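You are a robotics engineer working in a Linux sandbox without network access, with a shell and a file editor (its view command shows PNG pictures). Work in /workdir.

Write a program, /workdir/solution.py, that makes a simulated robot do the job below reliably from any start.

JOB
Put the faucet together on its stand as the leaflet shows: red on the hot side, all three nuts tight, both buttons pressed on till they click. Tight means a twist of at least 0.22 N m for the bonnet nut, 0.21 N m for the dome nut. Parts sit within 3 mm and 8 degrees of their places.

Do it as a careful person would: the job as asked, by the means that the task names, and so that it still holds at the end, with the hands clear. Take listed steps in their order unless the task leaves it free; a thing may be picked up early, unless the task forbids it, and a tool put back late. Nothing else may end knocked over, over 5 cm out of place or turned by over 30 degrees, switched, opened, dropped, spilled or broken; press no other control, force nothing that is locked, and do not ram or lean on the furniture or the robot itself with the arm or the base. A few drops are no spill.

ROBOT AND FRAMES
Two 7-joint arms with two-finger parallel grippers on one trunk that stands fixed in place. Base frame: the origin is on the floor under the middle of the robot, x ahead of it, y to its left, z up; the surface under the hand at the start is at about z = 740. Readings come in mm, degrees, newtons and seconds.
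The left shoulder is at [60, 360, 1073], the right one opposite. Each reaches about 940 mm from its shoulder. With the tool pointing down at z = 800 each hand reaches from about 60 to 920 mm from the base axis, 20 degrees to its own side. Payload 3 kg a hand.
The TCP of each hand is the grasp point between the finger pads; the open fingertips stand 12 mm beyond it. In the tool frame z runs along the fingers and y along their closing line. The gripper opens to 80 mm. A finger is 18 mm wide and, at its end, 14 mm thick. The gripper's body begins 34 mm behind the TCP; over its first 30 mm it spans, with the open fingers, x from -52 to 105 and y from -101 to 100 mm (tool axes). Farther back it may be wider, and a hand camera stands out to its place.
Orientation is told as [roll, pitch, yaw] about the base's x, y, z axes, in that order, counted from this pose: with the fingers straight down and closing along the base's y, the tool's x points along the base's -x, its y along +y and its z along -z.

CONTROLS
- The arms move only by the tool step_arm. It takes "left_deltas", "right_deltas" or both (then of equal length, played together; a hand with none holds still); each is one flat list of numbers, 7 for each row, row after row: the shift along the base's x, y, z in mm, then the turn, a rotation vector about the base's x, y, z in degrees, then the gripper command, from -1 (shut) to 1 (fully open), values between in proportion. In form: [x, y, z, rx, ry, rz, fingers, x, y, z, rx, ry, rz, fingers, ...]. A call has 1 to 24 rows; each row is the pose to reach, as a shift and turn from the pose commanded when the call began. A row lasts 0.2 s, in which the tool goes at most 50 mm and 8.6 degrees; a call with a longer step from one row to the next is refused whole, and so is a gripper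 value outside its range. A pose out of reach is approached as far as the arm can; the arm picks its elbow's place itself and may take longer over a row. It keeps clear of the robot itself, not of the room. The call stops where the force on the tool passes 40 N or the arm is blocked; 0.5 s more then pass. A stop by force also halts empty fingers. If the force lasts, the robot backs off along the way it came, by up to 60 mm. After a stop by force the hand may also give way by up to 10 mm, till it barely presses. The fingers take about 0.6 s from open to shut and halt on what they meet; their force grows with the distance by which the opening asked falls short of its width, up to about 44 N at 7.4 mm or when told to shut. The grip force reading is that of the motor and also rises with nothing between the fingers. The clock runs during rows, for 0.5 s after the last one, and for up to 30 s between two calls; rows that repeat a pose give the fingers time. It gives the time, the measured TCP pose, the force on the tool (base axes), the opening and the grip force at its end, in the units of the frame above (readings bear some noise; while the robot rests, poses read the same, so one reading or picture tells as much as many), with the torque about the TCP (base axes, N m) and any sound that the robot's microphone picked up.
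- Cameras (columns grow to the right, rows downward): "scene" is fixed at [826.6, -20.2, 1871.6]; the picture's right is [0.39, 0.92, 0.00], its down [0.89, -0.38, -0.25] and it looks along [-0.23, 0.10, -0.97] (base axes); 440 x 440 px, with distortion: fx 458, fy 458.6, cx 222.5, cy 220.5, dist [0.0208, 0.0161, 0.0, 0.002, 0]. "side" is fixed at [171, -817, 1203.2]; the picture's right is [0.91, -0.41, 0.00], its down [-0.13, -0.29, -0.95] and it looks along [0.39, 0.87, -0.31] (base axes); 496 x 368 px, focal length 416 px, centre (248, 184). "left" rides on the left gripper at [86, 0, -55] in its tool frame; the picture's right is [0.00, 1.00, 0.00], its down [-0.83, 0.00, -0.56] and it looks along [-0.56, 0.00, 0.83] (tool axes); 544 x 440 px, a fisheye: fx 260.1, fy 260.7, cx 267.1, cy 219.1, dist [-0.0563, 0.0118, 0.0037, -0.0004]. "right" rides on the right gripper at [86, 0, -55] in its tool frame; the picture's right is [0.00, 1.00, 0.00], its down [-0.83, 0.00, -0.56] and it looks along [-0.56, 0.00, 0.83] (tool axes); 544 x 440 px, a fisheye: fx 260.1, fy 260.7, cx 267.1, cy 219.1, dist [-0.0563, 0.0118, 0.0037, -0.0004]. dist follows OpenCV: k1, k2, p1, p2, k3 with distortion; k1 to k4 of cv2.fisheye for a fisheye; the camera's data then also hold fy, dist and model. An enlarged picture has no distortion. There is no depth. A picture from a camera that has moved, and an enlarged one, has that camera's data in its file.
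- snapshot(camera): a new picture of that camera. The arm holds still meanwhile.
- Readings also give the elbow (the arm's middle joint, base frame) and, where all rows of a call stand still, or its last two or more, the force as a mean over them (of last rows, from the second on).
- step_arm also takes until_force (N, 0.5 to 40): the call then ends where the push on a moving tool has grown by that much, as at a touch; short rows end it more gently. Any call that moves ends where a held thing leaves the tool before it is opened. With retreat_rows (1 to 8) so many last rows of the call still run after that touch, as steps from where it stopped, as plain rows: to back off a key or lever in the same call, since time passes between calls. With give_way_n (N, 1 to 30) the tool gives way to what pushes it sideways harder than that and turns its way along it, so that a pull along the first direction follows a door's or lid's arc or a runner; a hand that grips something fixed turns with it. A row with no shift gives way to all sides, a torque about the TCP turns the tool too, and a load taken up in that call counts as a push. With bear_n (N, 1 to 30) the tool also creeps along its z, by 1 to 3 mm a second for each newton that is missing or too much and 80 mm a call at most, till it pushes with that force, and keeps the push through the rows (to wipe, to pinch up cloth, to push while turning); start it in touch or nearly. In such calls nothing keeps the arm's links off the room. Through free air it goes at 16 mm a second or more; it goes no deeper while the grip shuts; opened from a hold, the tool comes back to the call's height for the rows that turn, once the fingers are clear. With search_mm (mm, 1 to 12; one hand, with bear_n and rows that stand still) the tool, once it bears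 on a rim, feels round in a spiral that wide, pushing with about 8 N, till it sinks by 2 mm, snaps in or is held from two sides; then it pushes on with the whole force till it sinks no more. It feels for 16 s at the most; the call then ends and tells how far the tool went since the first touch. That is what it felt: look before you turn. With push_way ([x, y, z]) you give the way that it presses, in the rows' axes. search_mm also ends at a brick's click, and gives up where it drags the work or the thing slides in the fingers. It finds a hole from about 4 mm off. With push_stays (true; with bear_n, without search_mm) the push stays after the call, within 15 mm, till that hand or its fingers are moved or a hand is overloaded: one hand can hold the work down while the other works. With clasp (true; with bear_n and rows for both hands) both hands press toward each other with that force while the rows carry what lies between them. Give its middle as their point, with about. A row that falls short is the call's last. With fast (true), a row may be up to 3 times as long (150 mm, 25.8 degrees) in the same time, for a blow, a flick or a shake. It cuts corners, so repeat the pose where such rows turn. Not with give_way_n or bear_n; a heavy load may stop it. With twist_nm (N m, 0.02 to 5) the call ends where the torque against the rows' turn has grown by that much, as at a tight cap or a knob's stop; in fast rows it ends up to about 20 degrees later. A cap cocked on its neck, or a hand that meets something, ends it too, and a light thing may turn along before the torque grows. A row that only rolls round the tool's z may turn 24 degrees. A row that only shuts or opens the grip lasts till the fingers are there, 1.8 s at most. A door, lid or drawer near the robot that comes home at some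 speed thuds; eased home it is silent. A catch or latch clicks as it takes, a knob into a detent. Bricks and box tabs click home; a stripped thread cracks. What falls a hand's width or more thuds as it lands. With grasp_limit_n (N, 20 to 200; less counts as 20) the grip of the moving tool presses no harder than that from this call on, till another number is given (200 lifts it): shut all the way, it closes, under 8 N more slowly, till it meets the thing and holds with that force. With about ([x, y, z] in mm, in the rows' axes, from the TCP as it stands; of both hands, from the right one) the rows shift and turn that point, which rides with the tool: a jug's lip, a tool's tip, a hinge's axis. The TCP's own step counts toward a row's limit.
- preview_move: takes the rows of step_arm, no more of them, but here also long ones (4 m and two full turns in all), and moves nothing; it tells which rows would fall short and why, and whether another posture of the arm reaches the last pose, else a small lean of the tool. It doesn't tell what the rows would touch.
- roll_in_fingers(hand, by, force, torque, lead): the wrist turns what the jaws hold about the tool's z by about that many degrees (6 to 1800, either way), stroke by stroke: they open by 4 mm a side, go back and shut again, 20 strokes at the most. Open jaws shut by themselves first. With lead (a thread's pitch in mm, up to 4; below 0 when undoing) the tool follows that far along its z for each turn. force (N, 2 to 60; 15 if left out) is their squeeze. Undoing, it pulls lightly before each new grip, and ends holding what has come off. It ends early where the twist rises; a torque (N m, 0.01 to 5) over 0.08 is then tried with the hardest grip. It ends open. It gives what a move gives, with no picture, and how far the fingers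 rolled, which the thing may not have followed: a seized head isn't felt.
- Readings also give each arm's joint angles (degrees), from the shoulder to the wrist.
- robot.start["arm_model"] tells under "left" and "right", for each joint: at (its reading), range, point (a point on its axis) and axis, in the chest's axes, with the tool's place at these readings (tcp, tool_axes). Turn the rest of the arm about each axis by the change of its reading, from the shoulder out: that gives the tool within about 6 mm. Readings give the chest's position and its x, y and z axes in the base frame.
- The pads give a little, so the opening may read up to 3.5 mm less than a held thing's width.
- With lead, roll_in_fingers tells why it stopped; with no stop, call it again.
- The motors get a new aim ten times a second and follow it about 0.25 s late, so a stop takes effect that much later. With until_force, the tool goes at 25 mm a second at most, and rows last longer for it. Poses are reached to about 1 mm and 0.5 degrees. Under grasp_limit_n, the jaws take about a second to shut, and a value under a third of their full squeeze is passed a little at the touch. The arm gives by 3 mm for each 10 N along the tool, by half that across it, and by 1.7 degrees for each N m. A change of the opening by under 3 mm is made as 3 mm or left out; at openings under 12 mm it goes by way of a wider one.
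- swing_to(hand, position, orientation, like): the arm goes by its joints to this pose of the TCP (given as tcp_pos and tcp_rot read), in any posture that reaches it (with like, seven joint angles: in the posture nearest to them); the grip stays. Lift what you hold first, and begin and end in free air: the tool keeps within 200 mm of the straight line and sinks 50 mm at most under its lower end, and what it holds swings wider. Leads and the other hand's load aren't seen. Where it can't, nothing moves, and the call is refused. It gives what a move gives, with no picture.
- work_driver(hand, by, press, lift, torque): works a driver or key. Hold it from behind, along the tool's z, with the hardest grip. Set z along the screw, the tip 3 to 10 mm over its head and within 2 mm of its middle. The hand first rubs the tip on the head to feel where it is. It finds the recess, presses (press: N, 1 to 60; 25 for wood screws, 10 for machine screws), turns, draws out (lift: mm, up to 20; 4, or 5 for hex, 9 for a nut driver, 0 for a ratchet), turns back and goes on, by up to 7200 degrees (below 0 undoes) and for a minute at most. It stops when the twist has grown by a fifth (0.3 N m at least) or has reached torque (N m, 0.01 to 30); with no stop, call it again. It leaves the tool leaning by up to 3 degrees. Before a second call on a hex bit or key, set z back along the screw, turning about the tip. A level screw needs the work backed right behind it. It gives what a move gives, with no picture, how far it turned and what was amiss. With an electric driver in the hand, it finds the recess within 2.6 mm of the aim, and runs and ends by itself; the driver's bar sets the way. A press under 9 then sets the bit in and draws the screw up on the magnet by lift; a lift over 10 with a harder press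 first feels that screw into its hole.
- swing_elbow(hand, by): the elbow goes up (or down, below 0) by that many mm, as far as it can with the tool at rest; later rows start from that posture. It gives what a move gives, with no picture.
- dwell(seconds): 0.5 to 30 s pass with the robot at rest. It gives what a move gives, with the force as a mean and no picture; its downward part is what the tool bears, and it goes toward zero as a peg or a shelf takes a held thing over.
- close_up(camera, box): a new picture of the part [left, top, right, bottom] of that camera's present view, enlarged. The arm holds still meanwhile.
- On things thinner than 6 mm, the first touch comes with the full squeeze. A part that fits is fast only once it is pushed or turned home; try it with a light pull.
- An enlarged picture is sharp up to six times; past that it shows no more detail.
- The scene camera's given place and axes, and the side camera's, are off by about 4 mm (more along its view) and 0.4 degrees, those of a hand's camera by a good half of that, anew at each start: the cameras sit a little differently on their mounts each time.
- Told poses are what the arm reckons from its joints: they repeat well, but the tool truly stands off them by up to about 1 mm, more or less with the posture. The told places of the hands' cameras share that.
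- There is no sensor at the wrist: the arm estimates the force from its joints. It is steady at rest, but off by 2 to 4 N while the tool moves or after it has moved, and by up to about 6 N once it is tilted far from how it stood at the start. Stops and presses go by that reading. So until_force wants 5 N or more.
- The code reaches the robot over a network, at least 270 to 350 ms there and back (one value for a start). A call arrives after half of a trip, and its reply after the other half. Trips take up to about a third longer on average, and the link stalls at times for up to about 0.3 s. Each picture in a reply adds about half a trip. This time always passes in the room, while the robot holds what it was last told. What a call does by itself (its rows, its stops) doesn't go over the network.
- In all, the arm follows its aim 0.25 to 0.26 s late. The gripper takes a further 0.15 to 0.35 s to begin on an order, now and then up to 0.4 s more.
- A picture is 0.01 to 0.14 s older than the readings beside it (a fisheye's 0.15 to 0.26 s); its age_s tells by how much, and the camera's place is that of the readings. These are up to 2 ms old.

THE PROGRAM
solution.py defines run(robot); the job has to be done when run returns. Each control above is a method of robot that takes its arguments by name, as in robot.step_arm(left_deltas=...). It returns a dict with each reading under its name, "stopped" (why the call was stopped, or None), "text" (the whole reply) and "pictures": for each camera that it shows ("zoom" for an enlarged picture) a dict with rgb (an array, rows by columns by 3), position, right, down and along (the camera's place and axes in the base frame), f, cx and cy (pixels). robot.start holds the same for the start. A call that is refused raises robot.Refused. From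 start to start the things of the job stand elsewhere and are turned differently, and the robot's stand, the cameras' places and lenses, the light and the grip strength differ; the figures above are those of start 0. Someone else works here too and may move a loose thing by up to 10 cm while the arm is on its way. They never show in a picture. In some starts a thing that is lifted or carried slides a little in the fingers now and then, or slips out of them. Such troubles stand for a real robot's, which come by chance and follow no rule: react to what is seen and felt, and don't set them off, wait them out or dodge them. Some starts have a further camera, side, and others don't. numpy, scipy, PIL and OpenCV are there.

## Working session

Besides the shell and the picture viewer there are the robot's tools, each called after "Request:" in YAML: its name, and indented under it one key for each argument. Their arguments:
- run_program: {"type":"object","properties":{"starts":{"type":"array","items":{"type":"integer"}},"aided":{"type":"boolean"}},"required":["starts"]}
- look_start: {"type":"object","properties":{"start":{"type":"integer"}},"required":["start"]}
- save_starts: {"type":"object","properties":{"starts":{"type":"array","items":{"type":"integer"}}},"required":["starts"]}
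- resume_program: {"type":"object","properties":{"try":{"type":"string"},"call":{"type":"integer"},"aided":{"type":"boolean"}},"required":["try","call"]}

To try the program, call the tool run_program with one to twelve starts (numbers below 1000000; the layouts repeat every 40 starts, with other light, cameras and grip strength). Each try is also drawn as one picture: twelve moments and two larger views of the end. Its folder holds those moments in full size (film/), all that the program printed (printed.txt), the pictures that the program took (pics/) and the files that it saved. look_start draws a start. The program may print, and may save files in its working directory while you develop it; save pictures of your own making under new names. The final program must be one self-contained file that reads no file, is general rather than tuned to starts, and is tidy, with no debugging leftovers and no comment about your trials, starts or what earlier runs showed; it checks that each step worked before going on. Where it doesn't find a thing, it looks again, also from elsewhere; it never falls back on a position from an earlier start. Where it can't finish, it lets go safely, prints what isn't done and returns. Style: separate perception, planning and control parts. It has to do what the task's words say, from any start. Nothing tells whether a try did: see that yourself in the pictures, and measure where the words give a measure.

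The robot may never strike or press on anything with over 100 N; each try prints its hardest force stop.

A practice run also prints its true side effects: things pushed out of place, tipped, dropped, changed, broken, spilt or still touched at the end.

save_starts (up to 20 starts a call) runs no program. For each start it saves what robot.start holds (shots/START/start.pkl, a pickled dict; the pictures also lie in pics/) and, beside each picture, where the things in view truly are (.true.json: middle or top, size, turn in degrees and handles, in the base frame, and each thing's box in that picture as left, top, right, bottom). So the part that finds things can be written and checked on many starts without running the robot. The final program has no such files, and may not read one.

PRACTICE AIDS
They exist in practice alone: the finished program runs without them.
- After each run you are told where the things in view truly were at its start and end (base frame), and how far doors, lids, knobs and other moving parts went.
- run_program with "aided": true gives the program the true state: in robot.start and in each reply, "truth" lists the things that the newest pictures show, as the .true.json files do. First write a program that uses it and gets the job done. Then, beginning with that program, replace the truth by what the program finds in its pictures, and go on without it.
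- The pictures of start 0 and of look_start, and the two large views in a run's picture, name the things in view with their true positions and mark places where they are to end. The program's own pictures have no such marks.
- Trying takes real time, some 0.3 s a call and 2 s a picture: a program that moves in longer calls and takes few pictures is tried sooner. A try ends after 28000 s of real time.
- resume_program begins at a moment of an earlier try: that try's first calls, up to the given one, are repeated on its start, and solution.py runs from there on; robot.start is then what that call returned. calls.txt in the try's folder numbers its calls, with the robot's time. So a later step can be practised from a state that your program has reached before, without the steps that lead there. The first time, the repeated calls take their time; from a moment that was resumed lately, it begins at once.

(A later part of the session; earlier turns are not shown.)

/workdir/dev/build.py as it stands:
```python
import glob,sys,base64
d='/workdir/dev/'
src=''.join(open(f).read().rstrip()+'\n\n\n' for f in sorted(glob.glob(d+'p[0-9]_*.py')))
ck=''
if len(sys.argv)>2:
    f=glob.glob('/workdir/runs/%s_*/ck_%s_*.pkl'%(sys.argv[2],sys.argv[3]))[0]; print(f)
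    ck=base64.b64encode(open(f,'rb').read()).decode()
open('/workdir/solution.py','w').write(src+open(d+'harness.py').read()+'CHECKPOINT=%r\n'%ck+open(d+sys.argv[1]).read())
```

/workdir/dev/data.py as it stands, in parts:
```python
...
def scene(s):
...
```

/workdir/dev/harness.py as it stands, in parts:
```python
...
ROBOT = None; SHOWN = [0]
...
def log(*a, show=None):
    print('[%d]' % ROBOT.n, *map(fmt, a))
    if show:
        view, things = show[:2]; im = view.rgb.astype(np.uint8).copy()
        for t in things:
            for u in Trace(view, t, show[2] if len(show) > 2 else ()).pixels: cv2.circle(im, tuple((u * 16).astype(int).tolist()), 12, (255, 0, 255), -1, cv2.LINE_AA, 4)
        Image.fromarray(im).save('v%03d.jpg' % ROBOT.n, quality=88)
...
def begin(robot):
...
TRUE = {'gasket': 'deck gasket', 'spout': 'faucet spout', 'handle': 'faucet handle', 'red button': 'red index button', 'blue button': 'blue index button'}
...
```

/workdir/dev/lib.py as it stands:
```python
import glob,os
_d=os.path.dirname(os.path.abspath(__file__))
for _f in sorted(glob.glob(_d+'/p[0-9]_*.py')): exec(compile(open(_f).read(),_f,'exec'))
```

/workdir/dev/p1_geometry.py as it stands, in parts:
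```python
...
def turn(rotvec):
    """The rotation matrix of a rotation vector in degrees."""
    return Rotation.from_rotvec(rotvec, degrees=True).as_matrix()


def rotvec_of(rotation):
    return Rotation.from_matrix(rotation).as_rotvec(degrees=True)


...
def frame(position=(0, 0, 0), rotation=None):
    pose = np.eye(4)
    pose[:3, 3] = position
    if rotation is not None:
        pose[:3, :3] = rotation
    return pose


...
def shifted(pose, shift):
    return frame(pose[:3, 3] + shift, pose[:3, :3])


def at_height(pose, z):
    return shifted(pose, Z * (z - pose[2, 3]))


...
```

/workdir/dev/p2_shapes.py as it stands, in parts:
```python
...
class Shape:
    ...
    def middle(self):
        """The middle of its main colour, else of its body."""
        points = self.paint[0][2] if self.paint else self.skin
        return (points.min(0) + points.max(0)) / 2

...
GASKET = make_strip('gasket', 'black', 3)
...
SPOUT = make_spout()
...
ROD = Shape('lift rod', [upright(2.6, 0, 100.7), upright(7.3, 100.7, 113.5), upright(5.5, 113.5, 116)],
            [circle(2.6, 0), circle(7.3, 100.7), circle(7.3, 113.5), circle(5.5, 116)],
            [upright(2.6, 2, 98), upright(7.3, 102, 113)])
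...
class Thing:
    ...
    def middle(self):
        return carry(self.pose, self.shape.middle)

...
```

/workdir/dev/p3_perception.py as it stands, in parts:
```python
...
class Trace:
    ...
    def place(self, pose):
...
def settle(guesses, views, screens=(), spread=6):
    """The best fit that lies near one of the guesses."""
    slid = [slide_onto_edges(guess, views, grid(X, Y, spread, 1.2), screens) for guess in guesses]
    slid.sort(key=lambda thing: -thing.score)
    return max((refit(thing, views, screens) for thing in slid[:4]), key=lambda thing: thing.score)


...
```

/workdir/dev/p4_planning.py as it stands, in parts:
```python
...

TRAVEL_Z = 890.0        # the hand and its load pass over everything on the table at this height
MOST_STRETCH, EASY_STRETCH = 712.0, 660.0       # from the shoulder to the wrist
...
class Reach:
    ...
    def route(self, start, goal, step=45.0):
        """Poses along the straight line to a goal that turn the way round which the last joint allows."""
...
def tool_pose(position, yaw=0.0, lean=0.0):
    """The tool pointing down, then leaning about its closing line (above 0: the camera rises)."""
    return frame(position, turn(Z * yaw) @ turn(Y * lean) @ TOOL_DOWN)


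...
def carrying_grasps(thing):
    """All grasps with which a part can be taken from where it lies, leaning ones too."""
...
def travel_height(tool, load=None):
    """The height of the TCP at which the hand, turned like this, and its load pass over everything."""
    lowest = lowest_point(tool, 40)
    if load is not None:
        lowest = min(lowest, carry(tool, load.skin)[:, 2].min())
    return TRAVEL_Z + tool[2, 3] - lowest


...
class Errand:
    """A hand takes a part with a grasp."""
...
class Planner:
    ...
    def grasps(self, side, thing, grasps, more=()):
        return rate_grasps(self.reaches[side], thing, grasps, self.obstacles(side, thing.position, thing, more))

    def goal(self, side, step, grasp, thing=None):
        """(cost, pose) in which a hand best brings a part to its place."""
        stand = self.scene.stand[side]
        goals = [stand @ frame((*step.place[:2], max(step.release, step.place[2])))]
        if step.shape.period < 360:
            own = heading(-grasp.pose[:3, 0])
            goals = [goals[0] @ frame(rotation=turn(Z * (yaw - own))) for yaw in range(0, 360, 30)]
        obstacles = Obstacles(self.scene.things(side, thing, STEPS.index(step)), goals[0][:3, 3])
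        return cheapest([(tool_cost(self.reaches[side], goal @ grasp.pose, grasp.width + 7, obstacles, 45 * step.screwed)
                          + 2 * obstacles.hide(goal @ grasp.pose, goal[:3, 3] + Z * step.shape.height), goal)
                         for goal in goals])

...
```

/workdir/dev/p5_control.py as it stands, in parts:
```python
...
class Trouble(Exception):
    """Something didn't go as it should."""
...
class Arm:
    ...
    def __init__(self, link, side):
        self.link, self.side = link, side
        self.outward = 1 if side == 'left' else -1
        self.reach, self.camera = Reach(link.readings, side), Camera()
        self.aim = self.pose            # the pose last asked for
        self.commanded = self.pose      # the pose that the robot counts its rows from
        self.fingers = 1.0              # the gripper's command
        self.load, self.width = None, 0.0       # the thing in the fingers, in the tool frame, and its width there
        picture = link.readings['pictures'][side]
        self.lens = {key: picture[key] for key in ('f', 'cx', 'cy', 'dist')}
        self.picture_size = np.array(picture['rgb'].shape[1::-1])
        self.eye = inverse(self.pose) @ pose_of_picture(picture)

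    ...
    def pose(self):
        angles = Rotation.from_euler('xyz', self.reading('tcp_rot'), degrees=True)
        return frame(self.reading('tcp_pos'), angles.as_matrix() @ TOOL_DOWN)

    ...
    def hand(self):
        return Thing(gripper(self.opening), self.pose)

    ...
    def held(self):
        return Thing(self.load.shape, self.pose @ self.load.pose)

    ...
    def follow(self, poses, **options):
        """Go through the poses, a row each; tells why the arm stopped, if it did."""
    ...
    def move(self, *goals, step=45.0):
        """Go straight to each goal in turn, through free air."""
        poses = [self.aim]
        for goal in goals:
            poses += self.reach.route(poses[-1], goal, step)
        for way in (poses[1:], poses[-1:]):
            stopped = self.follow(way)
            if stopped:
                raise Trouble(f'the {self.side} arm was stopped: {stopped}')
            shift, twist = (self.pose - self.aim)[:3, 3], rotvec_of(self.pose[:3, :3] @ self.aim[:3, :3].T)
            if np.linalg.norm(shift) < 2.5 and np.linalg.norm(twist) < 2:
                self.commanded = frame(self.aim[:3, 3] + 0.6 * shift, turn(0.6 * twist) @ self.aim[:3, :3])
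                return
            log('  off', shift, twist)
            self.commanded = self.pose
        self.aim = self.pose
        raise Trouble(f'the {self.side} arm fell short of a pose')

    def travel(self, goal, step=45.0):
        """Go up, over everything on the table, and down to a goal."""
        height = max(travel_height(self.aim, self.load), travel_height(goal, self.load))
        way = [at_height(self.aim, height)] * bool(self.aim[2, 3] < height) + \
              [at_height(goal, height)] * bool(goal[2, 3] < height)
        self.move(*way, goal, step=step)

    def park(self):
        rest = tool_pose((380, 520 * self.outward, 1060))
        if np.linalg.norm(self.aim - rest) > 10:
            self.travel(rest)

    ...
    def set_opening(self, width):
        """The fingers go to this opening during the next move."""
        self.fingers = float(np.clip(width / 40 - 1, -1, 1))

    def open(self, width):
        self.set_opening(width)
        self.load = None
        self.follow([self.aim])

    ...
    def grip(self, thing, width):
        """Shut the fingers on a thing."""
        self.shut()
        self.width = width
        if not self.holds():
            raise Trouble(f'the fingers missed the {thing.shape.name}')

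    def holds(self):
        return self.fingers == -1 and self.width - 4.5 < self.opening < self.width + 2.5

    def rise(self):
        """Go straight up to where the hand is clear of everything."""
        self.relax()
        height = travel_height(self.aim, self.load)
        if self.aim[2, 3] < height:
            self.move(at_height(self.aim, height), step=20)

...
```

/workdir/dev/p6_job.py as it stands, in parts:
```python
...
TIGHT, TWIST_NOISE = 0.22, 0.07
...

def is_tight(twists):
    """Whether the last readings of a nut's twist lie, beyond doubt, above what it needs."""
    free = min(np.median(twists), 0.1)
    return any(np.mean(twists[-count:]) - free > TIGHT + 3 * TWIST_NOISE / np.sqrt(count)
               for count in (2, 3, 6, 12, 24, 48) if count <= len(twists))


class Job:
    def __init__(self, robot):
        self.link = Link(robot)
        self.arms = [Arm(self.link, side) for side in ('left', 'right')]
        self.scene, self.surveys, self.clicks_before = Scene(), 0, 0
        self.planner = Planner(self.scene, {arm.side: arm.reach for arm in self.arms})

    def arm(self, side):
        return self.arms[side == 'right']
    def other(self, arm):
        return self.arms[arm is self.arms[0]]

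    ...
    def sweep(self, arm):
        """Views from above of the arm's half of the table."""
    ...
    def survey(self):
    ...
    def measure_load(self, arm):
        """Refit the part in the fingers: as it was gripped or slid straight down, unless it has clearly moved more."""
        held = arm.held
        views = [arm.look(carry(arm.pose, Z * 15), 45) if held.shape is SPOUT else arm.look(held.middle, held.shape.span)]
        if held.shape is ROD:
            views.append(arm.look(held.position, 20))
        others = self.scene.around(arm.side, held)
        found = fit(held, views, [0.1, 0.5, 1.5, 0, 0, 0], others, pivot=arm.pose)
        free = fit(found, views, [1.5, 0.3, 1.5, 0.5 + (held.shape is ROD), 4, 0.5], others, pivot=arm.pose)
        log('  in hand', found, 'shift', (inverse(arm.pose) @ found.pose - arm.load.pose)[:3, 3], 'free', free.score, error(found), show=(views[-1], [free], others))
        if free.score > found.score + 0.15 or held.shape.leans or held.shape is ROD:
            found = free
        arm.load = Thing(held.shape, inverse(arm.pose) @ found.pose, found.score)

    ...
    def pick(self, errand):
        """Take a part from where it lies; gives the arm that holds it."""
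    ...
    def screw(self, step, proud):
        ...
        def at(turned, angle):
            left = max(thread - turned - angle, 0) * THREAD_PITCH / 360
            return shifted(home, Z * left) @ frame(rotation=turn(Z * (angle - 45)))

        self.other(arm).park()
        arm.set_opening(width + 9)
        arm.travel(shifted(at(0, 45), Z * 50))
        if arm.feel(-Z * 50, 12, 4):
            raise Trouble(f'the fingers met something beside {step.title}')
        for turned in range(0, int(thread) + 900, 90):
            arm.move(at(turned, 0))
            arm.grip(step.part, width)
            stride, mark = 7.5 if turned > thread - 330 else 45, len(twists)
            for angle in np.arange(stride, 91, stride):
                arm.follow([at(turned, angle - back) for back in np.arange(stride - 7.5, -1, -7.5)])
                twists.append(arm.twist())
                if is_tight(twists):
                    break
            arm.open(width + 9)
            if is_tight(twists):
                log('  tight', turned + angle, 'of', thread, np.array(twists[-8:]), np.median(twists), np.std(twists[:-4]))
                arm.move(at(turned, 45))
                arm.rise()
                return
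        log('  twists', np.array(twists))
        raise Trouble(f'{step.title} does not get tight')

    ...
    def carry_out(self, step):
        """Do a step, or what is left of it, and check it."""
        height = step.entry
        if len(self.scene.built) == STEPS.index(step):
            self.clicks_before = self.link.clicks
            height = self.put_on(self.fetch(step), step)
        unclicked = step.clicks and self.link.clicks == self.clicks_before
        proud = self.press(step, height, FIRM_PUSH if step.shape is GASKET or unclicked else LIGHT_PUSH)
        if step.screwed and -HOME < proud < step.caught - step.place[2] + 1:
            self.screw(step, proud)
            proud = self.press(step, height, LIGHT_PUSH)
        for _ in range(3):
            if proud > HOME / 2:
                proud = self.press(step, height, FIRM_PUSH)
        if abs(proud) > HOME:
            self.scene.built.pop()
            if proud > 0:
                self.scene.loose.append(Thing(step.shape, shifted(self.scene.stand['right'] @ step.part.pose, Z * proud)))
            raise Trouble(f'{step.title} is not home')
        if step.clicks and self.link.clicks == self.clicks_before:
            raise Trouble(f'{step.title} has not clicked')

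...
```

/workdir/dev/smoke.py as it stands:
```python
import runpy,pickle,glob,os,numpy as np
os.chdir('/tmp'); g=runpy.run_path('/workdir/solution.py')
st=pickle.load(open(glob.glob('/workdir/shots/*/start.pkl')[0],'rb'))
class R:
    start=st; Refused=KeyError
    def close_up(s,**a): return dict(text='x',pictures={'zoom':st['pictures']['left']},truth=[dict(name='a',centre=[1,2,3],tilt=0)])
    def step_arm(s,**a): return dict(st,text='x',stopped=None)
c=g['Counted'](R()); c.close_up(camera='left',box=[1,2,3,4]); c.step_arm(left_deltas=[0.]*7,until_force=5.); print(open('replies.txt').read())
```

```bash
cd /workdir/runs; for s in 6 8 7 9 5 4; do echo "== $s grip $(grep -a gripped 041_start$s/printed.txt | sed -n '3p;7p' | tr '\n' ' ')"; python - <<E
import re,numpy as np
t=open('041_start$s/printed.txt').read()
m=re.findall(r'twists \[(.*?)\]',t,re.S)
a=np.array(m[0].split(),float); print(len(m),len(a)); print(' '.join('%d'%round(100*x) for x in a[:110]))
E
done
```

```text
== 6 grip [141]   gripped 17.30 30.8 [251]   gripped 7.80 31.5 
8 186
-13 -4 -12 -4 -9 -17 -7 -10 -8 -2 -2 -8 -6 -8 -2 -6 -11 -5 1 -3 -9 -14 2 -3 -2 -4 -3 -6 -1 4 2 1 -3 -2 -13 -7 0 -9 -7 -1 2 -7 -5 -12 -9 -17 -7 -18 -12 -7 -11 -5 13 25 29 11 13 33 1 19 19 13 -2 27 19 4 25 16 2 37 9 3 39 10 -2 34 22 -2 33 13 -12 33 9 -10 29 9 -9 30 6 -18 27 14 -14 28 8 -6 24 3 -19 33 12 -11 35 14 2 37 22 -4 34 21
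== 8 grip [130]   gripped 17.40 31.3 [244]   gripped 7.80 31.3 
8 184
-10 -1 -14 2 -11 0 6 -1 -3 -8 1 -5 -12 2 -5 -1 3 3 0 -3 3 3 2 6 6 8 11 6 6 14 1 13 1 2 4 4 2 8 7 1 7 -6 5 -2 -13 0 -4 1 -4 8 3 2 -8 -3 5 -4 2 4 -2 6 5 7 10 23 40 29 15 38 26 8 38 23 16 39 37 20 5 35 10 3 42 14 4 45 23 0 32 24 -2 28 14 -10 40 12 0 33 11 5 31 25 0 44 31 3 46 24 -2 45 19 -2
== 7 grip [113]   gripped 54.70 35.1 [233]   gripped 8.00 35.5 
8 186
6 5 -6 -9 8 2 -9 -17 5 -3 0 -3 5 -4 -12 -7 -5 -7 -4 1 2 -3 0 0 1 6 -3 -3 -4 -12 6 -5 -5 12 7 4 1 4 5 10 0 1 -10 -16 -1 -4 -14 -5 -7 -3 -6 4 24 33 29 10 12 38 17 1 39 21 11 13 30 10 1 27 29 -2 32 5 -3 43 14 0 32 17 16 48 24 6 37 19 -11 30 17 2 35 15 20 49 27 3 46 22 6 39 29 6 42 19 6 45 24 -3 49 22 -1 49
== 9 grip [107]   gripped 54.50 31.1 [205]   gripped 17.70 31.0 
8 188
-10 -2 -12 -8 0 -9 2 8 -7 -2 9 3 -2 -3 -2 -5 -2 2 -3 -13 -2 -9 -4 -3 -7 -2 -1 1 3 8 10 6 -13 -9 -7 6 5 -1 -3 3 -3 9 20 29 40 21 1 40 14 -6 39 20 9 29 36 12 33 26 10 40 28 13 40 30 20 31 24 15 29 34 12 18 34 20 17 35 15 12 22 12 13 35 19 11 29 19 1 23 2 10 35 19 2 41 17 -2 34 15 -3 41 16 -5 37 14 10 42 25 -1 39 17
== 5 grip [135]   gripped 17.50 31.9 [249]   gripped 7.20 31.9 
8 200
-13 2 9 4 2 1 -7 -3 -6 8 3 3 -4 -4 3 2 3 -7 -3 -11 -3 3 11 -2 3 -1 0 1 4 -1 9 8 1 5 -7 -3 -3 -11 -1 -3 -7 -9 -4 -2 -8 -8 -7 -2 -7 -1 3 -3 1 5 -4 -2 -1 6 6 8 0 9 4 -1 -3 10 32 29 23 21 7 31 27 25 9 30 22 7 5 37 28 16 17 30 17 17 7 20 15 7 8 33 20 16 5 32 18 19 -7 15 26 -5 -4 28 24 6 5 25 31 22
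== 4 grip [117]   gripped 54.70 41.3 [226]   gripped 7.90 40.9 
3 212
5 -1 -2 -1 -2 17 9 8 -5 3 -7 0 16 9 -4 5 0 2 -5 -2 5 12 -2 17 0 -14 9 -4 -2 11 12 9 5 6 3 8 3 9 -3 8 2 -5 4 -7 2 -2 2 -15 -9 4 -2 -9 -3 3 -4 -16 4 12 -1 1 1 -1 4 -2 3 5 20 18 13 32 36 22 8 17 37 23 -2 24 29 19 24 24 27 32 13 7 44 28 17 14 38 19 11 -1 27 31 24 0 23 30 1 12 25 14 16 14 28 30 13 5
```

```bash
cd /workdir/runs; for s in 4 5; do echo == $s; python - <<E
import re
n=0;last=None
for l in open('041_start$s/replies.txt'):
    if l[0].isdigit(): n=l.split()[0]
    m=re.search(r"'faucet spout', \[(.*?)\], (\d+)",l)
    if m and m[0]!=last: print(n,m[1],m[2],end=' | '); last=m[0]
print()
E
grep -a -A14 "offered" 041_start$s/printed.txt | grep -av "twists\|^ " | tail -15 | cut -c1-170; done; grep -a -A40 "pick lift rod" 041_start4/printed.txt | cut -c1-170 | head -32
```

```text
== 4
566 590.0, -425.0, 753.0 90 | 572 589.0, -425.0, 782.0 90 | 574 389.0, 15.0, 818.0 93 | 591 392.0, 16.0, 753.0 90 | 595 392.0, 15.0, 753.0 90 | 597 392.0, 15.0, 782.0 90 | 599 495.0, 10.0, 1009.0 41 | 604 494.0, 10.0, 1009.0 41 | 610 494.0, 9.0, 1009.0 41 | 613 583.0, -51.0, 909.0 1 | 647 581.0, -50.0, 838.0 2 | 1392 582.0, -46.0, 839.0 0 | 
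[604]   offered spout@[545.    9.7 982.9] y-29.8 t40.6 s0.67 [-3.24  0.32 -0.14]
[609]   gripped 29.90 40.8
[610]   in hand spout@[544.7   8.5 984.7] y-29.8 t40.6 s0.67 shift [ 0.06 -0.59 -2.2 ] free 0.85 err [ 2.5  2.6 -1.8] tilt 41
[613]   in hand spout@[625.9 -50.9 874.5] y-0.1 t0.2 s0.72 shift [ 0.03 -0.17  0.81] free 0.80 err [ 0.7  0.1 -2.1] tilt 1
[616]   aligned 2 [ 0.12 -0.2  -0.01] [-0.06 -0.04 -0.05]
[623]     drive [ 0.02 -0.   -0.01] [-0.2  1.4  1.9]
[624]   sank to 13.59 [0. 0. 0.]
[627]     drive [0.22 0.1  1.99] [-1.4 -1.2  2.7]
[627]   released at 13.49 clicks 0
[633]     drive [-0.56  0.17  4.9 ] [ 2.2 -2.1  2.8]
[634]   pressed the spout right 0.90 clicks 0 err [ 2.7 -0.1 -1.9] tilt 2
[634] checkpoint step9
[634] pick dome nut@[ 426.2 -283.6  740. ] y-0.0 t0.0 s0.60 right yaw 60 lean 0 cost 1.77
[643]   gripped 26.60 41.0
[644]   in hand dome nut@[ 427.8 -283.4  740.8] y0.0 t0.0 s0.81 shift [-0.19 -0.58  0.01] free 0.87 
== 5
686 633.0, -270.0, 753.0 90 | 692 633.0, -270.0, 783.0 90 | 718 595.0, -254.0, 753.0 90 | 724 595.0, -253.0, 783.0 90 | 726 496.0, -6.0, 1006.0 41 | 739 581.0, -1.0, 909.0 0 | 791 581.0, 0.0, 838.0 2 | 
[730]   offered spout@[546.2  -4.9 981.5] y27.7 t40.9 s0.77 [-2.5  -0.19  0.7 ]
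[735]   gripped 30.00 32.1
[736]   in hand spout@[546.   -4.4 981. ] y27.7 t40.9 s0.77 shift [ 0.05 -0.7  -0.02] free 0.80 err [ 1.8  0.3 -2.4] tilt 41
[739]   in hand spout@[624.9  -1.4 874.4] y-0.0 t0.2 s0.71 shift [ 0.08  0.55 -0.16] free 0.74 err [ 1.8 -0.4 -2.1] tilt 0
[742]   aligned 2 [0.2  0.17 0.17] [ 0.04 -0.03  0.19]
[752]     drive [-0.2  -0.03  1.17] [-4.   0.6  9.3]
[753]   sank to 14.77 [0. 0. 0.]
[756]     drive [-0.3  -0.13  3.07] [-4.7  1.9 10.7]
[757]   released at 14.67 clicks 0
[765]     drive [ 1.63 -0.22  5.2 ] [-0.2  0.9  2.3]
[767]   pressed the spout right 1.20 clicks 0 err [ 2.3  0.5 -1.9] tilt 2
[774]     drive [1.73 0.68 4.5 ] [-1.   0.2  2.6]
[776]   off [ 3.   0.2 -0.9] [-0.   -0.6   0.08]
[777]   pressed the spout right 0.50 clicks 0 err [ 2.3  0.5 -1.9] tilt 2
[777] checkpoint step9
[1592] pick lift rod@[ 689.4 -257.1  752. ] y-14.8 t0.0 s0.00 right yaw 60 lean 0 cost 2.42
Trouble: the lift rod has moved.
[1600] TROUBLE 1.67 times; it has an f, cx and cy of its own
[1603] pick lift rod@[ 691.6 -252.2  752. ] y-14.8 t2.2 s0.00 right yaw 60 lean 2 cost 2.41
[1612]   gripped 14.00 41.0
[1614]   in hand lift rod@[ 692.1 -252.1  752.4] y-14.8 t2.3 s0.60 shift [ 0.01 -0.58 -0.39] free 0.69 err [1.6 1.7 0.3] tilt 1
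[1618]   in hand lift rod@[ 687.3 -259.7  890.2] y-14.8 t2.7 s0.58 shift [ 0.01 -0.01  0.34] free 0.82 err [-0.7 -1.9  0.2] tilt 1
[1621]   in hand lift rod@[648.6 -49.4 833. ] y-74.9 t0.2 s0.76 shift [-0.08  0.97 -0.49] free 0.79 err [ 2.4 -0.3 -0. ] tilt 0
[1624]   aligned 2 [-0.24 -0.11  0.33] [ 0.25  0.09 -0.24]
[1629]     drive [ 0.16 -0.01 -0.37] [-0.1  0.5  0.8]
[1629]   sank to -11.37 [0. 0. 0.]
[1637]     drive [0.16 0.09 0.53] [ 0.9 -2.1  6.9]
[1638]   released at -13.47 clicks 2
[1643]     drive [ 0.34 -0.27  0.4 ] [-0.1  1.4  0.7]
[1643]   pressed the lift rod right -3.60 clicks 2 err [0.6 1.8 0. ] tilt 1
Trouble: the lift rod is not home.
[1643] TROUBLE 
[1663] survey; missing [] 3
[1663] pick lift rod@[ 689.4 -257.1  752. ] y-14.8 t0.0 s0.00 right yaw 60 lean 0 cost 2.42
Trouble: the lift rod is not where it was.
[1666] TROUBLE 2.22 times; it has an f, cx and cy of its own
[1669] pick lift rod@[ 689.4 -257.1  752. ] y-14.8 t0.0 s0.00 right yaw 60 lean 0 cost 2.42
Trouble: the lift rod is not where it was.
[1672] TROUBLE 2.20 times; it has an f, cx and cy of its own
[1674] pick lift rod@[ 689.4 -257.1  752. ] y-14.8 t0.0 s0.00 right yaw 60 lean 0 cost 2.42
Trouble: the lift rod is not where it was.
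[1677] TROUBLE 2.21 times; it has an f, cx and cy of its own
[1679] pick lift rod@[ 689.4 -257.1  752. ] y-14.8 t0.0 s0.00 right yaw 60 lean 0 cost 2.42
Trouble: the lift rod is not where it was.
[1682] TROUBLE 2.21 times; it has an f, cx and cy of its own
[1684] pick lift rod@[ 689.4 -257.1  752. ] y-14.8 t0.0 s0.00 right yaw 60 lean 0 cost 2.42
Trouble: the lift rod is not where it was.
```

```bash
cd /workdir/runs; sed -i 's/the force on the tool changed by as much as was asked; the commanded pose now lies on the row.s line, as far along as the tool got/FORCE/; s/; the commanded pose is now the measured one//' 041*/replies.txt; show(){ awk -v a=$2 -v b=$3 '/^[0-9]/{n=$1} n>=a&&n<=b' 041_start$1/replies.txt | grep -v "^[0-9]* close_up" | cut -c1-${4:-230}; }; show 4 1638 1643; echo; show 5 212 220; echo; show 5 690 693; grep -a -B8 -A3 "left the tool" 041_start8/printed.txt | cut -c1-150; show 8 209 214
```

```text
1638 step_arm r rows1 [1.3, -0.3, 3.6, 0.0, 0.0, 0.0, -1.0] {} -> [646.3, -50.4, 887.8] [0.0, 0.1, 0.2] F[0.4, -0.6, 1.7] o14.0 
1639 step_arm r rows1 [0.0, 0.0, 0.0, 0.0, 0.0, 0.0, -0.4] {} -> [646.3, -50.5, 887.8] [0.1, 0.1, 0.2] F[-0.2, -0.1, 1.0] o23.0 
1640 step_arm r rows1 [0.0, 0.0, 14.3, 0.0, 0.0, 0.0, -0.4] {} -> [646.3, -50.4, 902.5] [0.1, 0.1, 0.2] F[0.6, -0.1, 0.3] o23.0 
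1641 step_arm r rows9 [1.5, 0.2, 78.7, 0.0, -0.1, 59.8, -1.0] {} -> [648.3, -50.1, 981.3] [-0.2, 0.1, 59.5] F[-1.4, -0.5, -0.5] o13.3 
1642 step_arm r rows5 [-0.3, -0.1, -68.6, 0.1, 0.1, 0.2, -1.0] {} -> [647.6, -49.9, 912.8] [-0.2, 0.0, 59.9] F[-0.7, 0.7, 1.1] o13.3 
1643 step_arm r rows7 [0.2, -0.4, -10.2, 0.1, 0.1, -0.0, -1.0] {'until_force': 10.0} -> [648.1, -50.5, 902.4] [0.3, 0.1, 59.9] F[-0.1, 1.4, 0.7] o13.3 

212 step_arm l rows1 [-0.3, -0.1, 0.7, 0.1, 0.1, -0.1, -0.5] {} -> [905.7, 285.1, 820.5] [0.2, -28.0, -15.3] F[-0.3, 0.2, 0.0] o19.6 
213 step_arm l rows8 [0.4, 0.5, -31.3, -0.1, 0.0, 0.1, -0.5] {'until_force': 12} -> [906.4, 286.4, 789.0] [0.2, -28.0, -15.3] F[0.6, -1.1, 1.3] o19.6 
   truth [('red cartridge', [910.0, 284.0, 770.0], 0), ('bonnet nut', [674.0, 409.0, 748.0], 0)]
215 step_arm l rows1 [0.0, 0.0, 0.0, 0.0, 0.0, 0.0, -1.0] {'grasp_limit_n': 200.0} -> [906.4, 286.2, 789.2] [0.2, -28.0, -15.3] F[0.4, -1.7, 1.1] o7.2 
   truth [('red cartridge', [911.0, 285.0, 770.0], 1), ('bonnet nut', [674.0, 409.0, 748.0], 0)]
217 step_arm l rows2 [0.0, 0.0, 30.0, 0.0, 0.0, 0.0, -1.0] {} -> [906.4, 285.7, 818.4] [0.2, -27.9, -15.3] F[1.0, -1.0, 0.2] o0.0 
   truth [('red cartridge', [909.0, 285.0, 771.0], 4), ('bonnet nut', [674.0, 409.0, 748.0], 0)]
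219 step_arm l rows19 [-518.7, -224.1, 28.1, 0.0, -0.1, -30.1, -1.0] {} -> [906.4, 285.8, 824.4] [0.2, -28.0, -15.3] F[0.6, -1.1, 1.0] o0.0 stopped in row 1 (left hand): the held thing left the tool
220 step_arm l rows1 [0.0, 0.0, 0.0, 0.0, 0.0, 0.0, -0.9] {} -> [906.3, 285.7, 824.3] [0.2, -28.0, -15.3] F[2.1, 0.3, 0.7] o4.0 

   truth [('trim sleeve', [535.0, -313.0, 755.0], 0), ('faucet handle', [683.0, -396.0, 752.0], 0), ('faucet spout', [633.0, -270.0, 753.0], 90)]
691 step_arm r rows2 [0.0, 0.0, 30.0, 0.0, 0.0, 0.0, -1.0] {} -> [626.0, -231.2, 786.9] [3.1, 3.3, 81.0] F[-0.3, -0.2, -0.4] o18.8 
   truth [('trim sleeve', [535.0, -313.0, 755.0], 0), ('faucet handle', [683.0, -396.0, 752.0], 0), ('faucet spout', [633.0, -270.0, 783.0], 90)]
693 step_arm r rows13 [-270.1, 68.4, 31.5, -3.3, -3.1, 46.7, -1.0] {} -> [574.5, -217.7, 914.9] [1.8, 3.8, 90.1] F[-0.7, 0.2, 1.5] o0.0 heard: thud, thud | stopped in row 5 (right hand): the held thing left the tool
[192]     drive [-0.04 -0.05 -0.71] [1.6 0.2 2.7]
[192]   released at 24.29 clicks 0
[201]     drive [-0.03  0.2   3.8 ] [0.8 0.6 1. ]
[202]   pressed the valve seat on the cold side right -0.20 clicks 0 err [-1.2 -0.8  0. ] tilt 0
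[202] checkpoint step4
[202] pick red cartridge@[674.  342.6 740. ] y-0.0 t0.0 s0.68 left yaw -45 lean 0 cost 1.90
[212]   gripped 8.10 31.5
[213]   in hand red cartridge@[674.5 343.6 740.4] y-0.0 t0.0 s0.88 shift [-0.01  0.64 -0.29] free 0.94 err [ 0.4  0.6 -0.1] tilt 1
Trouble: the left arm was stopped: stopped in row 2 (left hand): the held thing left the tool; the commanded pose is now the measured one.
[214] TROUBLE stopped in row 2 (left hand): the held thing left the tool; the commanded pose is now the measured one
[234] survey; missing [] 3
[234] pick red cartridge@[674.1 343.3 740. ] y0.0 t0.0 s0.79 left yaw -45 lean 0 cost 1.90
[244]   gripped 7.80 31.3
209 step_arm l rows1 [0.2, -0.2, -0.4, -0.1, 0.2, 0.1, -0.5] {} -> [673.6, 342.9, 816.9] [0.3, -0.1, -44.7] F[1.4, -0.7, -0.4] o20.5 
210 step_arm l rows8 [0.2, -0.1, -29.3, -0.1, 0.2, -0.2, -0.5] {'until_force': 12} -> [674.3, 343.4, 787.6] [-0.2, 0.1, -44.7] F[0.1, -0.5, -0.5] o20.5 
   truth [('red cartridge', [674.0, 343.0, 770.0], 0), ('bonnet nut', [439.0, 397.0, 748.0], 0)]
212 step_arm l rows1 [0.0, 0.0, 0.0, 0.0, 0.0, 0.0, -1.0] {'grasp_limit_n': 200.0} -> [674.2, 343.3, 787.7] [-0.2, 0.1, -45.2] F[0.0, -0.4, -0.4] o8.1 
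   truth [('red cartridge', [674.0, 343.0, 770.0], 1), ('bonnet nut', [439.0, 397.0, 748.0], 0)]
214 step_arm l rows2 [0.0, 0.0, 30.0, 0.0, 0.0, 0.0, -1.0] {} -> [673.6, 342.4, 817.6] [-0.2, 0.1, -45.2] F[1.0, -1.3, 1.3] o0.0 stopped in row 2 (left hand): the held thing left the tool
```

```bash
cd /workdir/runs; cat > ../dev/slides.py <<'E'
import re,glob,sys,numpy as np
for d in sorted(sum((glob.glob('/workdir/runs/%s_*'%r) for r in sys.argv[1:]),[])):
    out=[]
    for l in open(d+'/printed.txt'):
        m=re.match(r'\[(\d+)\]\s+in hand (.*?)@.* s([\d.]+) shift \[(.*?)\] free ([\d.]+) ?(?:\w+ \[(.*?)\] tilt (\d+))?',l)
        if m:
            sh=np.array(m[4].split(),float); e=np.array((m[6] or '0 0 0').split(),float)
            if np.abs(sh).max()>2 or float(m[3])<.42 or (np.abs(e).max()>2.2 and m[2] not in('spout','lift rod')): out.append('%s %s s%s/%s sh%s e%s t%s'%(m[1],m[2],m[3],m[5],sh.round(1),e,m[7]))
    print(d[-11:],'; '.join(out))
E
python ../dev/slides.py 038 039 041; for s in 4 5 6 8; do grep -a -B2 "held so" 041_start$s/printed.txt | cut -c1-150 | head -2; done
```

```text
/038_start1 
/039_start2 
/039_start3 560 spout s0.36/0.39 sh[ 0.1 -1.6  0.8] e[ 5.  -1.  -0.6] t90; 562 spout s0.33/0.37 sh[ 0.1  0.6 -0.7] e[ 4.1 -1.5  0.6] t90; 565 spout s0.35/0.38 sh[-0.   0.  -1.2] e[-0.5  2.8  4.2] t97
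/039_start6 
/041_start4 101 deck plate s0.81/0.81 sh[-0.  -0.1 -0.2] e[-2.3 -0.1  1.2] t7; 182 valve seat s0.30/0.32 sh[ 0.  -0.9 -0.5] e[0.8 0.1 0.7] t2; 186 valve seat s0.36/0.48 sh[-0.1 -0.7 -0.5] e[1.1 1.1 0. ] t2; 610 spout s0.67/0.85 sh[ 0.1 -0.6 -2.2] e[ 2.5  2.6 -1.8] t41
/041_start5 136 valve seat s0.31/0.32 sh[ 0.   0.2 -0.4] e[ 0.7 -0.1  0.4] t2; 139 valve seat s0.35/0.36 sh[-0.  -0.4  0.1] e[ 0.3  0.3 -0.1] t2; 190 valve seat s0.37/0.37 sh[-0.   0.5 -0. ] e[ 0.5 -0.6  0. ] t0; 193 valve seat s0.35/0.40 sh[-0.  -0.7  0.9] e[0.5 0.2 0.1] t0; 218 red cartridge s0.09/0.11 sh[-0.  -0.2 -1.8] e[ 0.1  0.4 30.1] t4
/041_start6 
/041_start7 236 blue cartridge s0.75/0.77 sh[-0.1  1.  -2.2] e[-0.8  0.8  1.3] t0; 238 blue cartridge s0.63/0.65 sh[ 0.  -0.7 -0.9] e[0.1 0.4 2.5] t0
/041_start8 131 valve seat s0.35/0.36 sh[ 0.   0.5 -0.4] e[0.1 0.2 0.2] t1; 136 valve seat s0.36/0.49 sh[-0.1 -0.   0. ] e[-0.2  0.  -0.2] t1; 183 valve seat s0.39/0.41 sh[0.1 0.1 0.4] e[-1.  -0.4 -0.4] t0
/041_start9 156 valve seat s0.37/0.36 sh[ 0.   0.3 -0.3] e[ 1.2 -0.1  0.4] t2; 227 valve seat s0.41/0.55 sh[-0.1  0.3 -0.4] e[-0.  -0.4  0.1] t1
[181]   gripped 16.90 41.2
[182]   in hand valve seat@[715.9  10.1 740.7] y-0.0 t0.0 s0.30 shift [ 0.04 -0.86 -0.5 ] free 0.32 err [0.8 0.1 0.7] tilt 2
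[168]   gripped 17.50 32.0
[169]   in hand valve seat@[493.5 -14.6 740.5] y-0.0 t0.0 s0.54 shift [ 0.01  0.22 -0.29] free 0.52 err [0.4 0.4 0.5] tilt 0
[167]   gripped 17.30 30.7
[168]   in hand valve seat@[519.5 -63.9 740.5] y0.0 t0.0 s0.52 shift [-0.07 -0.06 -0.16] free 0.56 err [-0.6 -0.9  0.5] tilt 0
[130]   gripped 17.40 31.3
[131]   in hand valve seat@[770.2 338.2 740.2] y0.0 t0.0 s0.35 shift [ 0.02  0.51 -0.35] free 0.36 err [0.1 0.2 0.2] tilt 1
```

```bash
cd /workdir/dev; python - <<'E'
s=open('p6_job.py').read()
old=s[s.index("def is_tight"):s.index("class Job:")]
new='''def is_tight(twists):
    """Whether a nut's twist has been above what it needs, beyond the readings' noise.

    Once the nut stands, the fingers ratchet over its flats: it is the peaks that count.
    """
    free = min(np.median(twists), 0.1)
    return any(np.mean(sorted(twists[-last:])[-peaks:]) - free > TIGHT + spare * TWIST_NOISE
               for last, peaks, spare in ((3, 2, 2.2), (12, 3, 1.3), (40, 8, 0.7)) if peaks < len(twists))


'''
s=s.replace(old,new)
old=s[s.index("        for turned in range(0, int(thread) + 900, 90):"):s.index("            arm.open(width + 9)\n            if is_tight")]
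new='''        for turned in range(0, int(thread) + 630, 90):
            arm.follow([at(turned, angle) for angle in ((67.5, 45) if turned else ()) + (22.5, 0)], fast=True)
            arm.settle()
            arm.grip(step.part, width)
            stride = 7.5 if turned > thread - 330 else 90
            for angle in np.arange(stride, 91, stride):
                arm.follow([at(turned, angle - back) for back in np.arange(stride - 7.5, -1, -7.5)])
                twists.append(arm.twist())
                if is_tight(twists):
                    break
'''
s=s.replace(old,new)
s=s.replace("np.array(twists[-8:])","np.array(twists[-12:])")
s=s.replace('''        held = arm.held
        views = [''','''        held = arm.held
        if not arm.holds():
            raise Trouble(f'the {held.shape.name} has slipped out')
        views = [''')
s=s.replace('''        unclicked = step.clicks''','''        if step.shape is ROD:       # it stands loose, and was felt to go all the way in
            return
        unclicked = step.clicks''')
open('p6_job.py','w').write(s)

s=open('p5_control.py').read()
old=s[s.index("            shift, twist = (self.pose - self.aim)[:3, 3], rotvec_of"):s.index("        self.aim = self.pose\n        raise Trouble")]
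s=s.replace(old,'''            if self.settle():
                return
''')
s=s.replace('''    def travel(self''','''    def settle(self):
        """In free air: allow for how far the arm stands off its aim; tells whether that is little."""
        shift, twist = (self.pose - self.aim)[:3, 3], rotvec_of(self.pose[:3, :3] @ self.aim[:3, :3].T)
        arrived = np.linalg.norm(shift) < 2.5 and np.linalg.norm(twist) < 2
        share = 0.6 if arrived else 1.0
        arrived or log('  off', shift, twist)
        self.commanded = frame(self.aim[:3, 3] + share * shift, turn(share * twist) @ self.aim[:3, :3])
        return arrived

    def travel(self''')
open('p5_control.py','w').write(s)

s=open('p4_planning.py').read()
s=s.replace("TRAVEL_Z = 890.0 ","TRAVEL_Z = 898.0 ")
s=s.replace("max(step.release, step.place[2])))]","max(step.release, step.place[2]) + 2))]")
open('p4_planning.py','w').write(s)
E
python - <<'E'
import re,sys,numpy as np
sys.path.insert(0,'/workdir/dev')
from lib import *
for s in (6,8,7,9,5,4):
    t=open('/workdir/runs/041_start%d/printed.txt'%s).read()
    a=list(np.array(re.findall(r'twists \[(.*?)\]',t,re.S)[0].split(),float))
    first=next(i for i,x in enumerate(a) if x>0.19); n=next(i for i in range(1,len(a)) if is_tight(a[:i])); print(s,first,n-first)
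rng=np.random.default_rng(0)
for lv in (0,0.1,0.15,0.2,0.25): print(lv,np.mean([any(is_tight(a[:i]) for i in range(1,len(a))) for a in [list(rng.normal(0,.07,50))+list(lv*np.tile([1,.5,0],12)+rng.normal(0,.07,36)) for _ in range(100)]]))
E
cat > x40.py <<'E'
import os, json
def run(robot):
    job, m = begin(robot); job.survey(); print(os.getcwd())
    mode = int(abs(job.scene.stand['right'][1, 3]) // 45)   # 0: start 3, 1: start 1, 2: start 2
    rng = np.random.default_rng(mode); spots = [(x, y) for x in (380, 470) for y in np.arange(-480, 481, 120)]
    for k, thing in enumerate([t for t in job.scene.loose if t.shape not in (ROD, GASKET, SPOUT)] + [t for t in job.scene.loose if t.shape in (ROD, GASKET)]):
        try:
            opts = [(g[0].cost, s, g[0]) for s in ('left', 'right') for g in [job.planner.grasps(s, thing, carrying_grasps(thing))[0]] if g]
            if not opts: continue
            c, s, g = min(opts, key=lambda o: o[0]); arm = job.pick(Errand(c, s, thing, g))
            taken = np.array([t.middle[:2] for t in job.scene.loose] + [[0, 0]])
            spot = max([p for p in spots if p[1] * arm.outward > -130], key=lambda p: min(80, np.linalg.norm(taken - p, axis=1).min()) + rng.random()); spots.remove(spot)
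            if mode == 0:
                goal = tool_pose((*spot, 0)); goal = at_height(goal, travel_height(goal, arm.load)); arm.travel(shifted(goal, X * 100))
                arm.set_opening(arm.opening + 10); arm.load = None; arm.follow(arm.reach.route(arm.aim, shifted(goal, -X * 40), 35))
            else:
                goal = tool_pose((*spot, 0), rng.uniform(-20, 20) + 90 * -arm.outward * 0, [0, 0, 0][mode]) @ frame(rotation=turn(X * arm.outward * rng.uniform(60, 88)))
                goal = at_height(goal, 860); arm.travel(goal); arm.open(arm.opening + 25)
            arm.rise(); arm.travel(tool_pose((spot[0] + 20, spot[1], 920)))
            arm.look(np.array([*spot, 745.]), 130); log('dropped', thing.shape.name, [(t['centre'], t['tilt']) for t in ROBOT.last['truth'] if t['name'] == TRUE.get(thing.shape.name, thing.shape.name)], spot)
        except Trouble as e:
            print('Trouble', e)
            for a in job.arms: a.load = None; a.open(70); a.rise()
    data = []
    def rec(arm, v, tag): data.append(dict(side=arm.side, tag=tag, rgb=v.rgb.astype(np.uint8), told=v.told, f=v.focal, c=v.centre, hand=v.hand.pose, opening=arm.opening, truth=ROBOT.last['truth']))
    for arm in job.arms:
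        look = arm.look
        arm.look = lambda p, s, arm=arm, look=look: (lambda v: (rec(arm, v, 'survey'), v)[1])(look(p, s))
        job.sweep(arm); del arm.look
    T = {(t['name'], tuple(t['centre'])): t for d in data for t in d['truth']}
    for t in sorted(T.values(), key=lambda t: t['centre'][1]):
        if t['tilt'] > 5 and 'spout' not in t['name'] and t['centre'][2] > 700:
            arm = job.arms[t['centre'][1] < 0]; job.other(arm).park(); p = np.array(t['centre']); arm.set_opening(60)
            try:
                for z in (910, 830):
                    arm.travel(tool_pose((p[0], p[1], z))); rec(arm, arm.look(p, 45 if 'seat' in t['name'] or 'button' in t['name'] or 'nut' in t['name'] else 60), t['name'])
            except Trouble as e: print(e)
    pickle.dump(dict(data=data, truth=list(T.values()), stand=job.scene.stand, furniture=[(t.shape.name, t.pose) for t in job.scene.furniture], mount={a.side: a.camera.mount for a in job.arms}, table={a.side: a.camera.table_colour for a in job.arms}), open('drops.pkl', 'wb'))
    print(' ' * 4000); print('end')
E
python build.py x40.py; python smoke.py >/dev/null
```

```text
6 53 5
8 63 5
7 52 6
9 42 3
5 66 14
4 66 9
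0 0.0
0.1 0.0
0.15 0.01
0.2 0.01
0.25 0.47
```

Request:
run_program:
  starts: [1,2,3]
  aided: true

```text
start 1: the program ran to its end; ended at 584 s after 318 calls; force stops 0; side effects: fc handle1 broken; picture: runs/042_start1/film.png
truly, at the start (base frame, mm): deck gasket middle [669.0, 253.0, 759.0], turned -123.0 degrees; deck plate middle [762.0, 22.0, 750.0], turned -167.0 degrees; valve seat middle [777.0, -58.0, 745.0], turned -119.0 degrees; red cartridge middle [480.0, 288.0, 770.0], turned -70.0 degrees; trim sleeve middle [604.0, -243.0, 755.0], turned 99.0 degrees; faucet handle middle [613.0, -321.0, 752.0], turned 115.0 degrees; valve seat middle [432.0, 15.0, 745.0], turned 126.0 degrees; blue cartridge middle [714.0, -54.0, 770.0], turned 140.0 degrees; trim sleeve middle [364.0, -139.0, 755.0], turned 169.0 degrees; faucet handle middle [553.0, -513.0, 752.0], turned -8.0 degrees; faucet spout middle [702.0, -430.0, 753.0], turned 174.0 degrees; lift rod middle [798.0, -267.0, 810.0], turned -62.0 degrees; bonnet nut middle [700.0, 109.0, 748.0], turned -88.0 degrees; red index button middle [904.0, -385.0, 745.0], turned 125.0 degrees; bonnet nut middle [789.0, 110.0, 748.0], turned -171.0 degrees; blue index button middle [536.0, -447.0, 745.0], turned -108.0 degrees
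truly, at the end (base frame, mm): 
                                                                                                                                                                                                                                                                                                                                                                                                                                                                                                                                                                                                                                                                                                                                                                                                                                                                                                                                                                                                                                                                                                                                                                                                                                                                                                                                                                                                                                                                                                                                                                                                                                                                                                                                                                                                                                                                                                                                                                                                                                                                                                                                                                                                                                                                                                                                                                                                                                                           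                                                                                                                                    
end

start 2: the program ran to its end; ended at 580 s after 335 calls; force stops 0; side effects: fc nut0 was dropped, not set down; fc handle0 was dropped, not set down; fc handle1 was dropped, not set down; fc nut1 was dropped, not set down; picture: runs/042_start2/film.png
truly, at the start (base frame, mm): deck gasket middle [662.0, 230.0, 759.0], turned -103.0 degrees; deck plate middle [457.0, 115.0, 747.0], turned -105.0 degrees; valve seat middle [631.0, 62.0, 745.0], turned 39.0 degrees; red cartridge middle [696.0, 95.0, 770.0], turned 44.0 degrees; trim sleeve middle [823.0, -388.0, 755.0], turned 76.0 degrees; faucet handle middle [579.0, -272.0, 752.0], turned -112.0 degrees; valve seat middle [436.0, -37.0, 745.0], turned -73.0 degrees; blue cartridge middle [711.0, 20.0, 770.0], turned -24.0 degrees; trim sleeve middle [669.0, -563.0, 755.0], turned -35.0 degrees; faucet handle middle [479.0, -308.0, 752.0], turned 157.0 degrees; faucet spout middle [460.0, -180.0, 753.0], turned 134.0 degrees; lift rod middle [803.0, -289.0, 810.0], turned -90.0 degrees; bonnet nut middle [515.0, -59.0, 748.0], turned -51.0 degrees; red index button middle [831.0, -105.0, 745.0], turned -48.0 degrees; bonnet nut middle [388.0, 179.0, 748.0], turned 55.0 degrees; blue index button middle [615.0, -482.0, 745.0], turned -90.0 degrees
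truly, at the end (base frame, mm): 
                                                                                                                                                                                                                                                                                                                                                                                                                                                                                                                                                                                                                                                                                                                                                                                                                                                                                                                                                                                                                                                                                                                                                                                                                                                                                                                                                                                                                                                                                                                                                                                                                                                                                                                                                                                                                                                                                                                                                                                                                                                                                                                                                                                                                                                                                                                                                                                                                                                           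                                                                                                                                    
end

start 3: the program crashed; ended at 443 s after 278 calls; force stops 0; side effects: fc gasket is still touched; fc plate was dropped, not set down; fc handle1 was dropped, not set down; fc nut1 was dropped, not set down; fc handle0 was dropped, not set down; fc nut0 was dropped, not set down; picture: runs/042_start3/film.png
truly, at the start (base frame, mm): deck gasket middle [736.0, 280.0, 759.0], turned -98.0 degrees; deck plate middle [578.0, 390.0, 747.0], turned -97.0 degrees; valve seat middle [716.0, 158.0, 745.0], turned 117.0 degrees; red cartridge middle [785.0, -47.0, 770.0], turned 16.0 degrees; trim sleeve middle [873.0, -466.0, 755.0], turned 156.0 degrees; faucet handle middle [708.0, -354.0, 752.0], turned 104.0 degrees; valve seat middle [608.0, 210.0, 745.0], turned -91.0 degrees; blue cartridge middle [532.0, 221.0, 770.0], turned -99.0 degrees; trim sleeve middle [739.0, 24.0, 755.0], turned 65.0 degrees; faucet handle middle [505.0, -409.0, 752.0], turned 135.0 degrees; faucet spout middle [455.0, -51.0, 753.0], turned 178.0 degrees; lift rod middle [827.0, -191.0, 810.0], turned -87.0 degrees; bonnet nut middle [557.0, 277.0, 748.0], turned 108.0 degrees; red index button middle [719.0, -127.0, 745.0], turned -63.0 degrees; bonnet nut middle [541.0, 60.0, 748.0], turned 97.0 degrees; blue index button middle [438.0, -125.0, 745.0], turned -144.0 degrees
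truly, at the end (base frame, mm): 
 _answer
Refused: row 1 steps farther than a row can; nothing moved

The above exception was the direct cause of the following exception:

Traceback (most recent call last):
  File "solution.py", line 1903, in run
    goal = tool_pose((*spot, 0)); goal = at_height(goal, travel_height(goal, arm.load)); arm.travel(shifted(goal, X * 100))
                                                                                         ~~~~~~~~~~^^^^^^^^^^^^^^^^^^^^^^^^
  File "solution.py", line 1305, in travel
    self.move(*way, goal, step=step)
    ~~~~~~~~~^^^^^^^^^^^^^^^^^^^^^^^
  File "solution.py", line 1283, in move
    stopped = self.follow(way)
  File "solution.py", line 1271, in follow
    reply = self.link.call('step_arm', **{f'{self.side}_deltas': self.rows(part)}, **options)
  File "solution.py", line 1219, in call
    raise Trouble(f'{name} was refused: {refusal}') from refusal
<run_path>.Trouble: step_arm was refused: row 1 steps farther than a row can; nothing moved

During handling of the above exception, another exception occurred:

Traceback (most recent call last):
  File "solution.py", line 1217, in call
    reply = getattr(self.robot, name)(**arguments)
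  File "solution.py", line 1808, in f
    s.n += 1; r = getattr(s.r, k)(**a); s.last = r
                  ~~~~~~~~~~~~~~~^^^^^
Refused: row 1 steps farther than a row can; nothing moved

The above exception was the direct cause of the following exception:

Traceback (most recent call last):
  File "solution.py", line 1912, in run
    for a in job.arms: a.load = None; a.open(70); a.rise()
                                      ~~~~~~^^^^
  File "solution.py", line 1354, in open
    self.follow([self.aim])
    ~~~~~~~~~~~^^^^^^^^^^^^
  File "solution.py", line 1271, in follow
    reply = self.link.call('step_arm', **{f'{self.side}_deltas': self.rows(part)}, **options)
  File "solution.py", line 1219, in call
    raise Trouble(f'{name} was refused: {refusal}') from refusal
<run_path>.Trouble: step_arm was refused: row 1 steps farther than a row can; nothing moved
```

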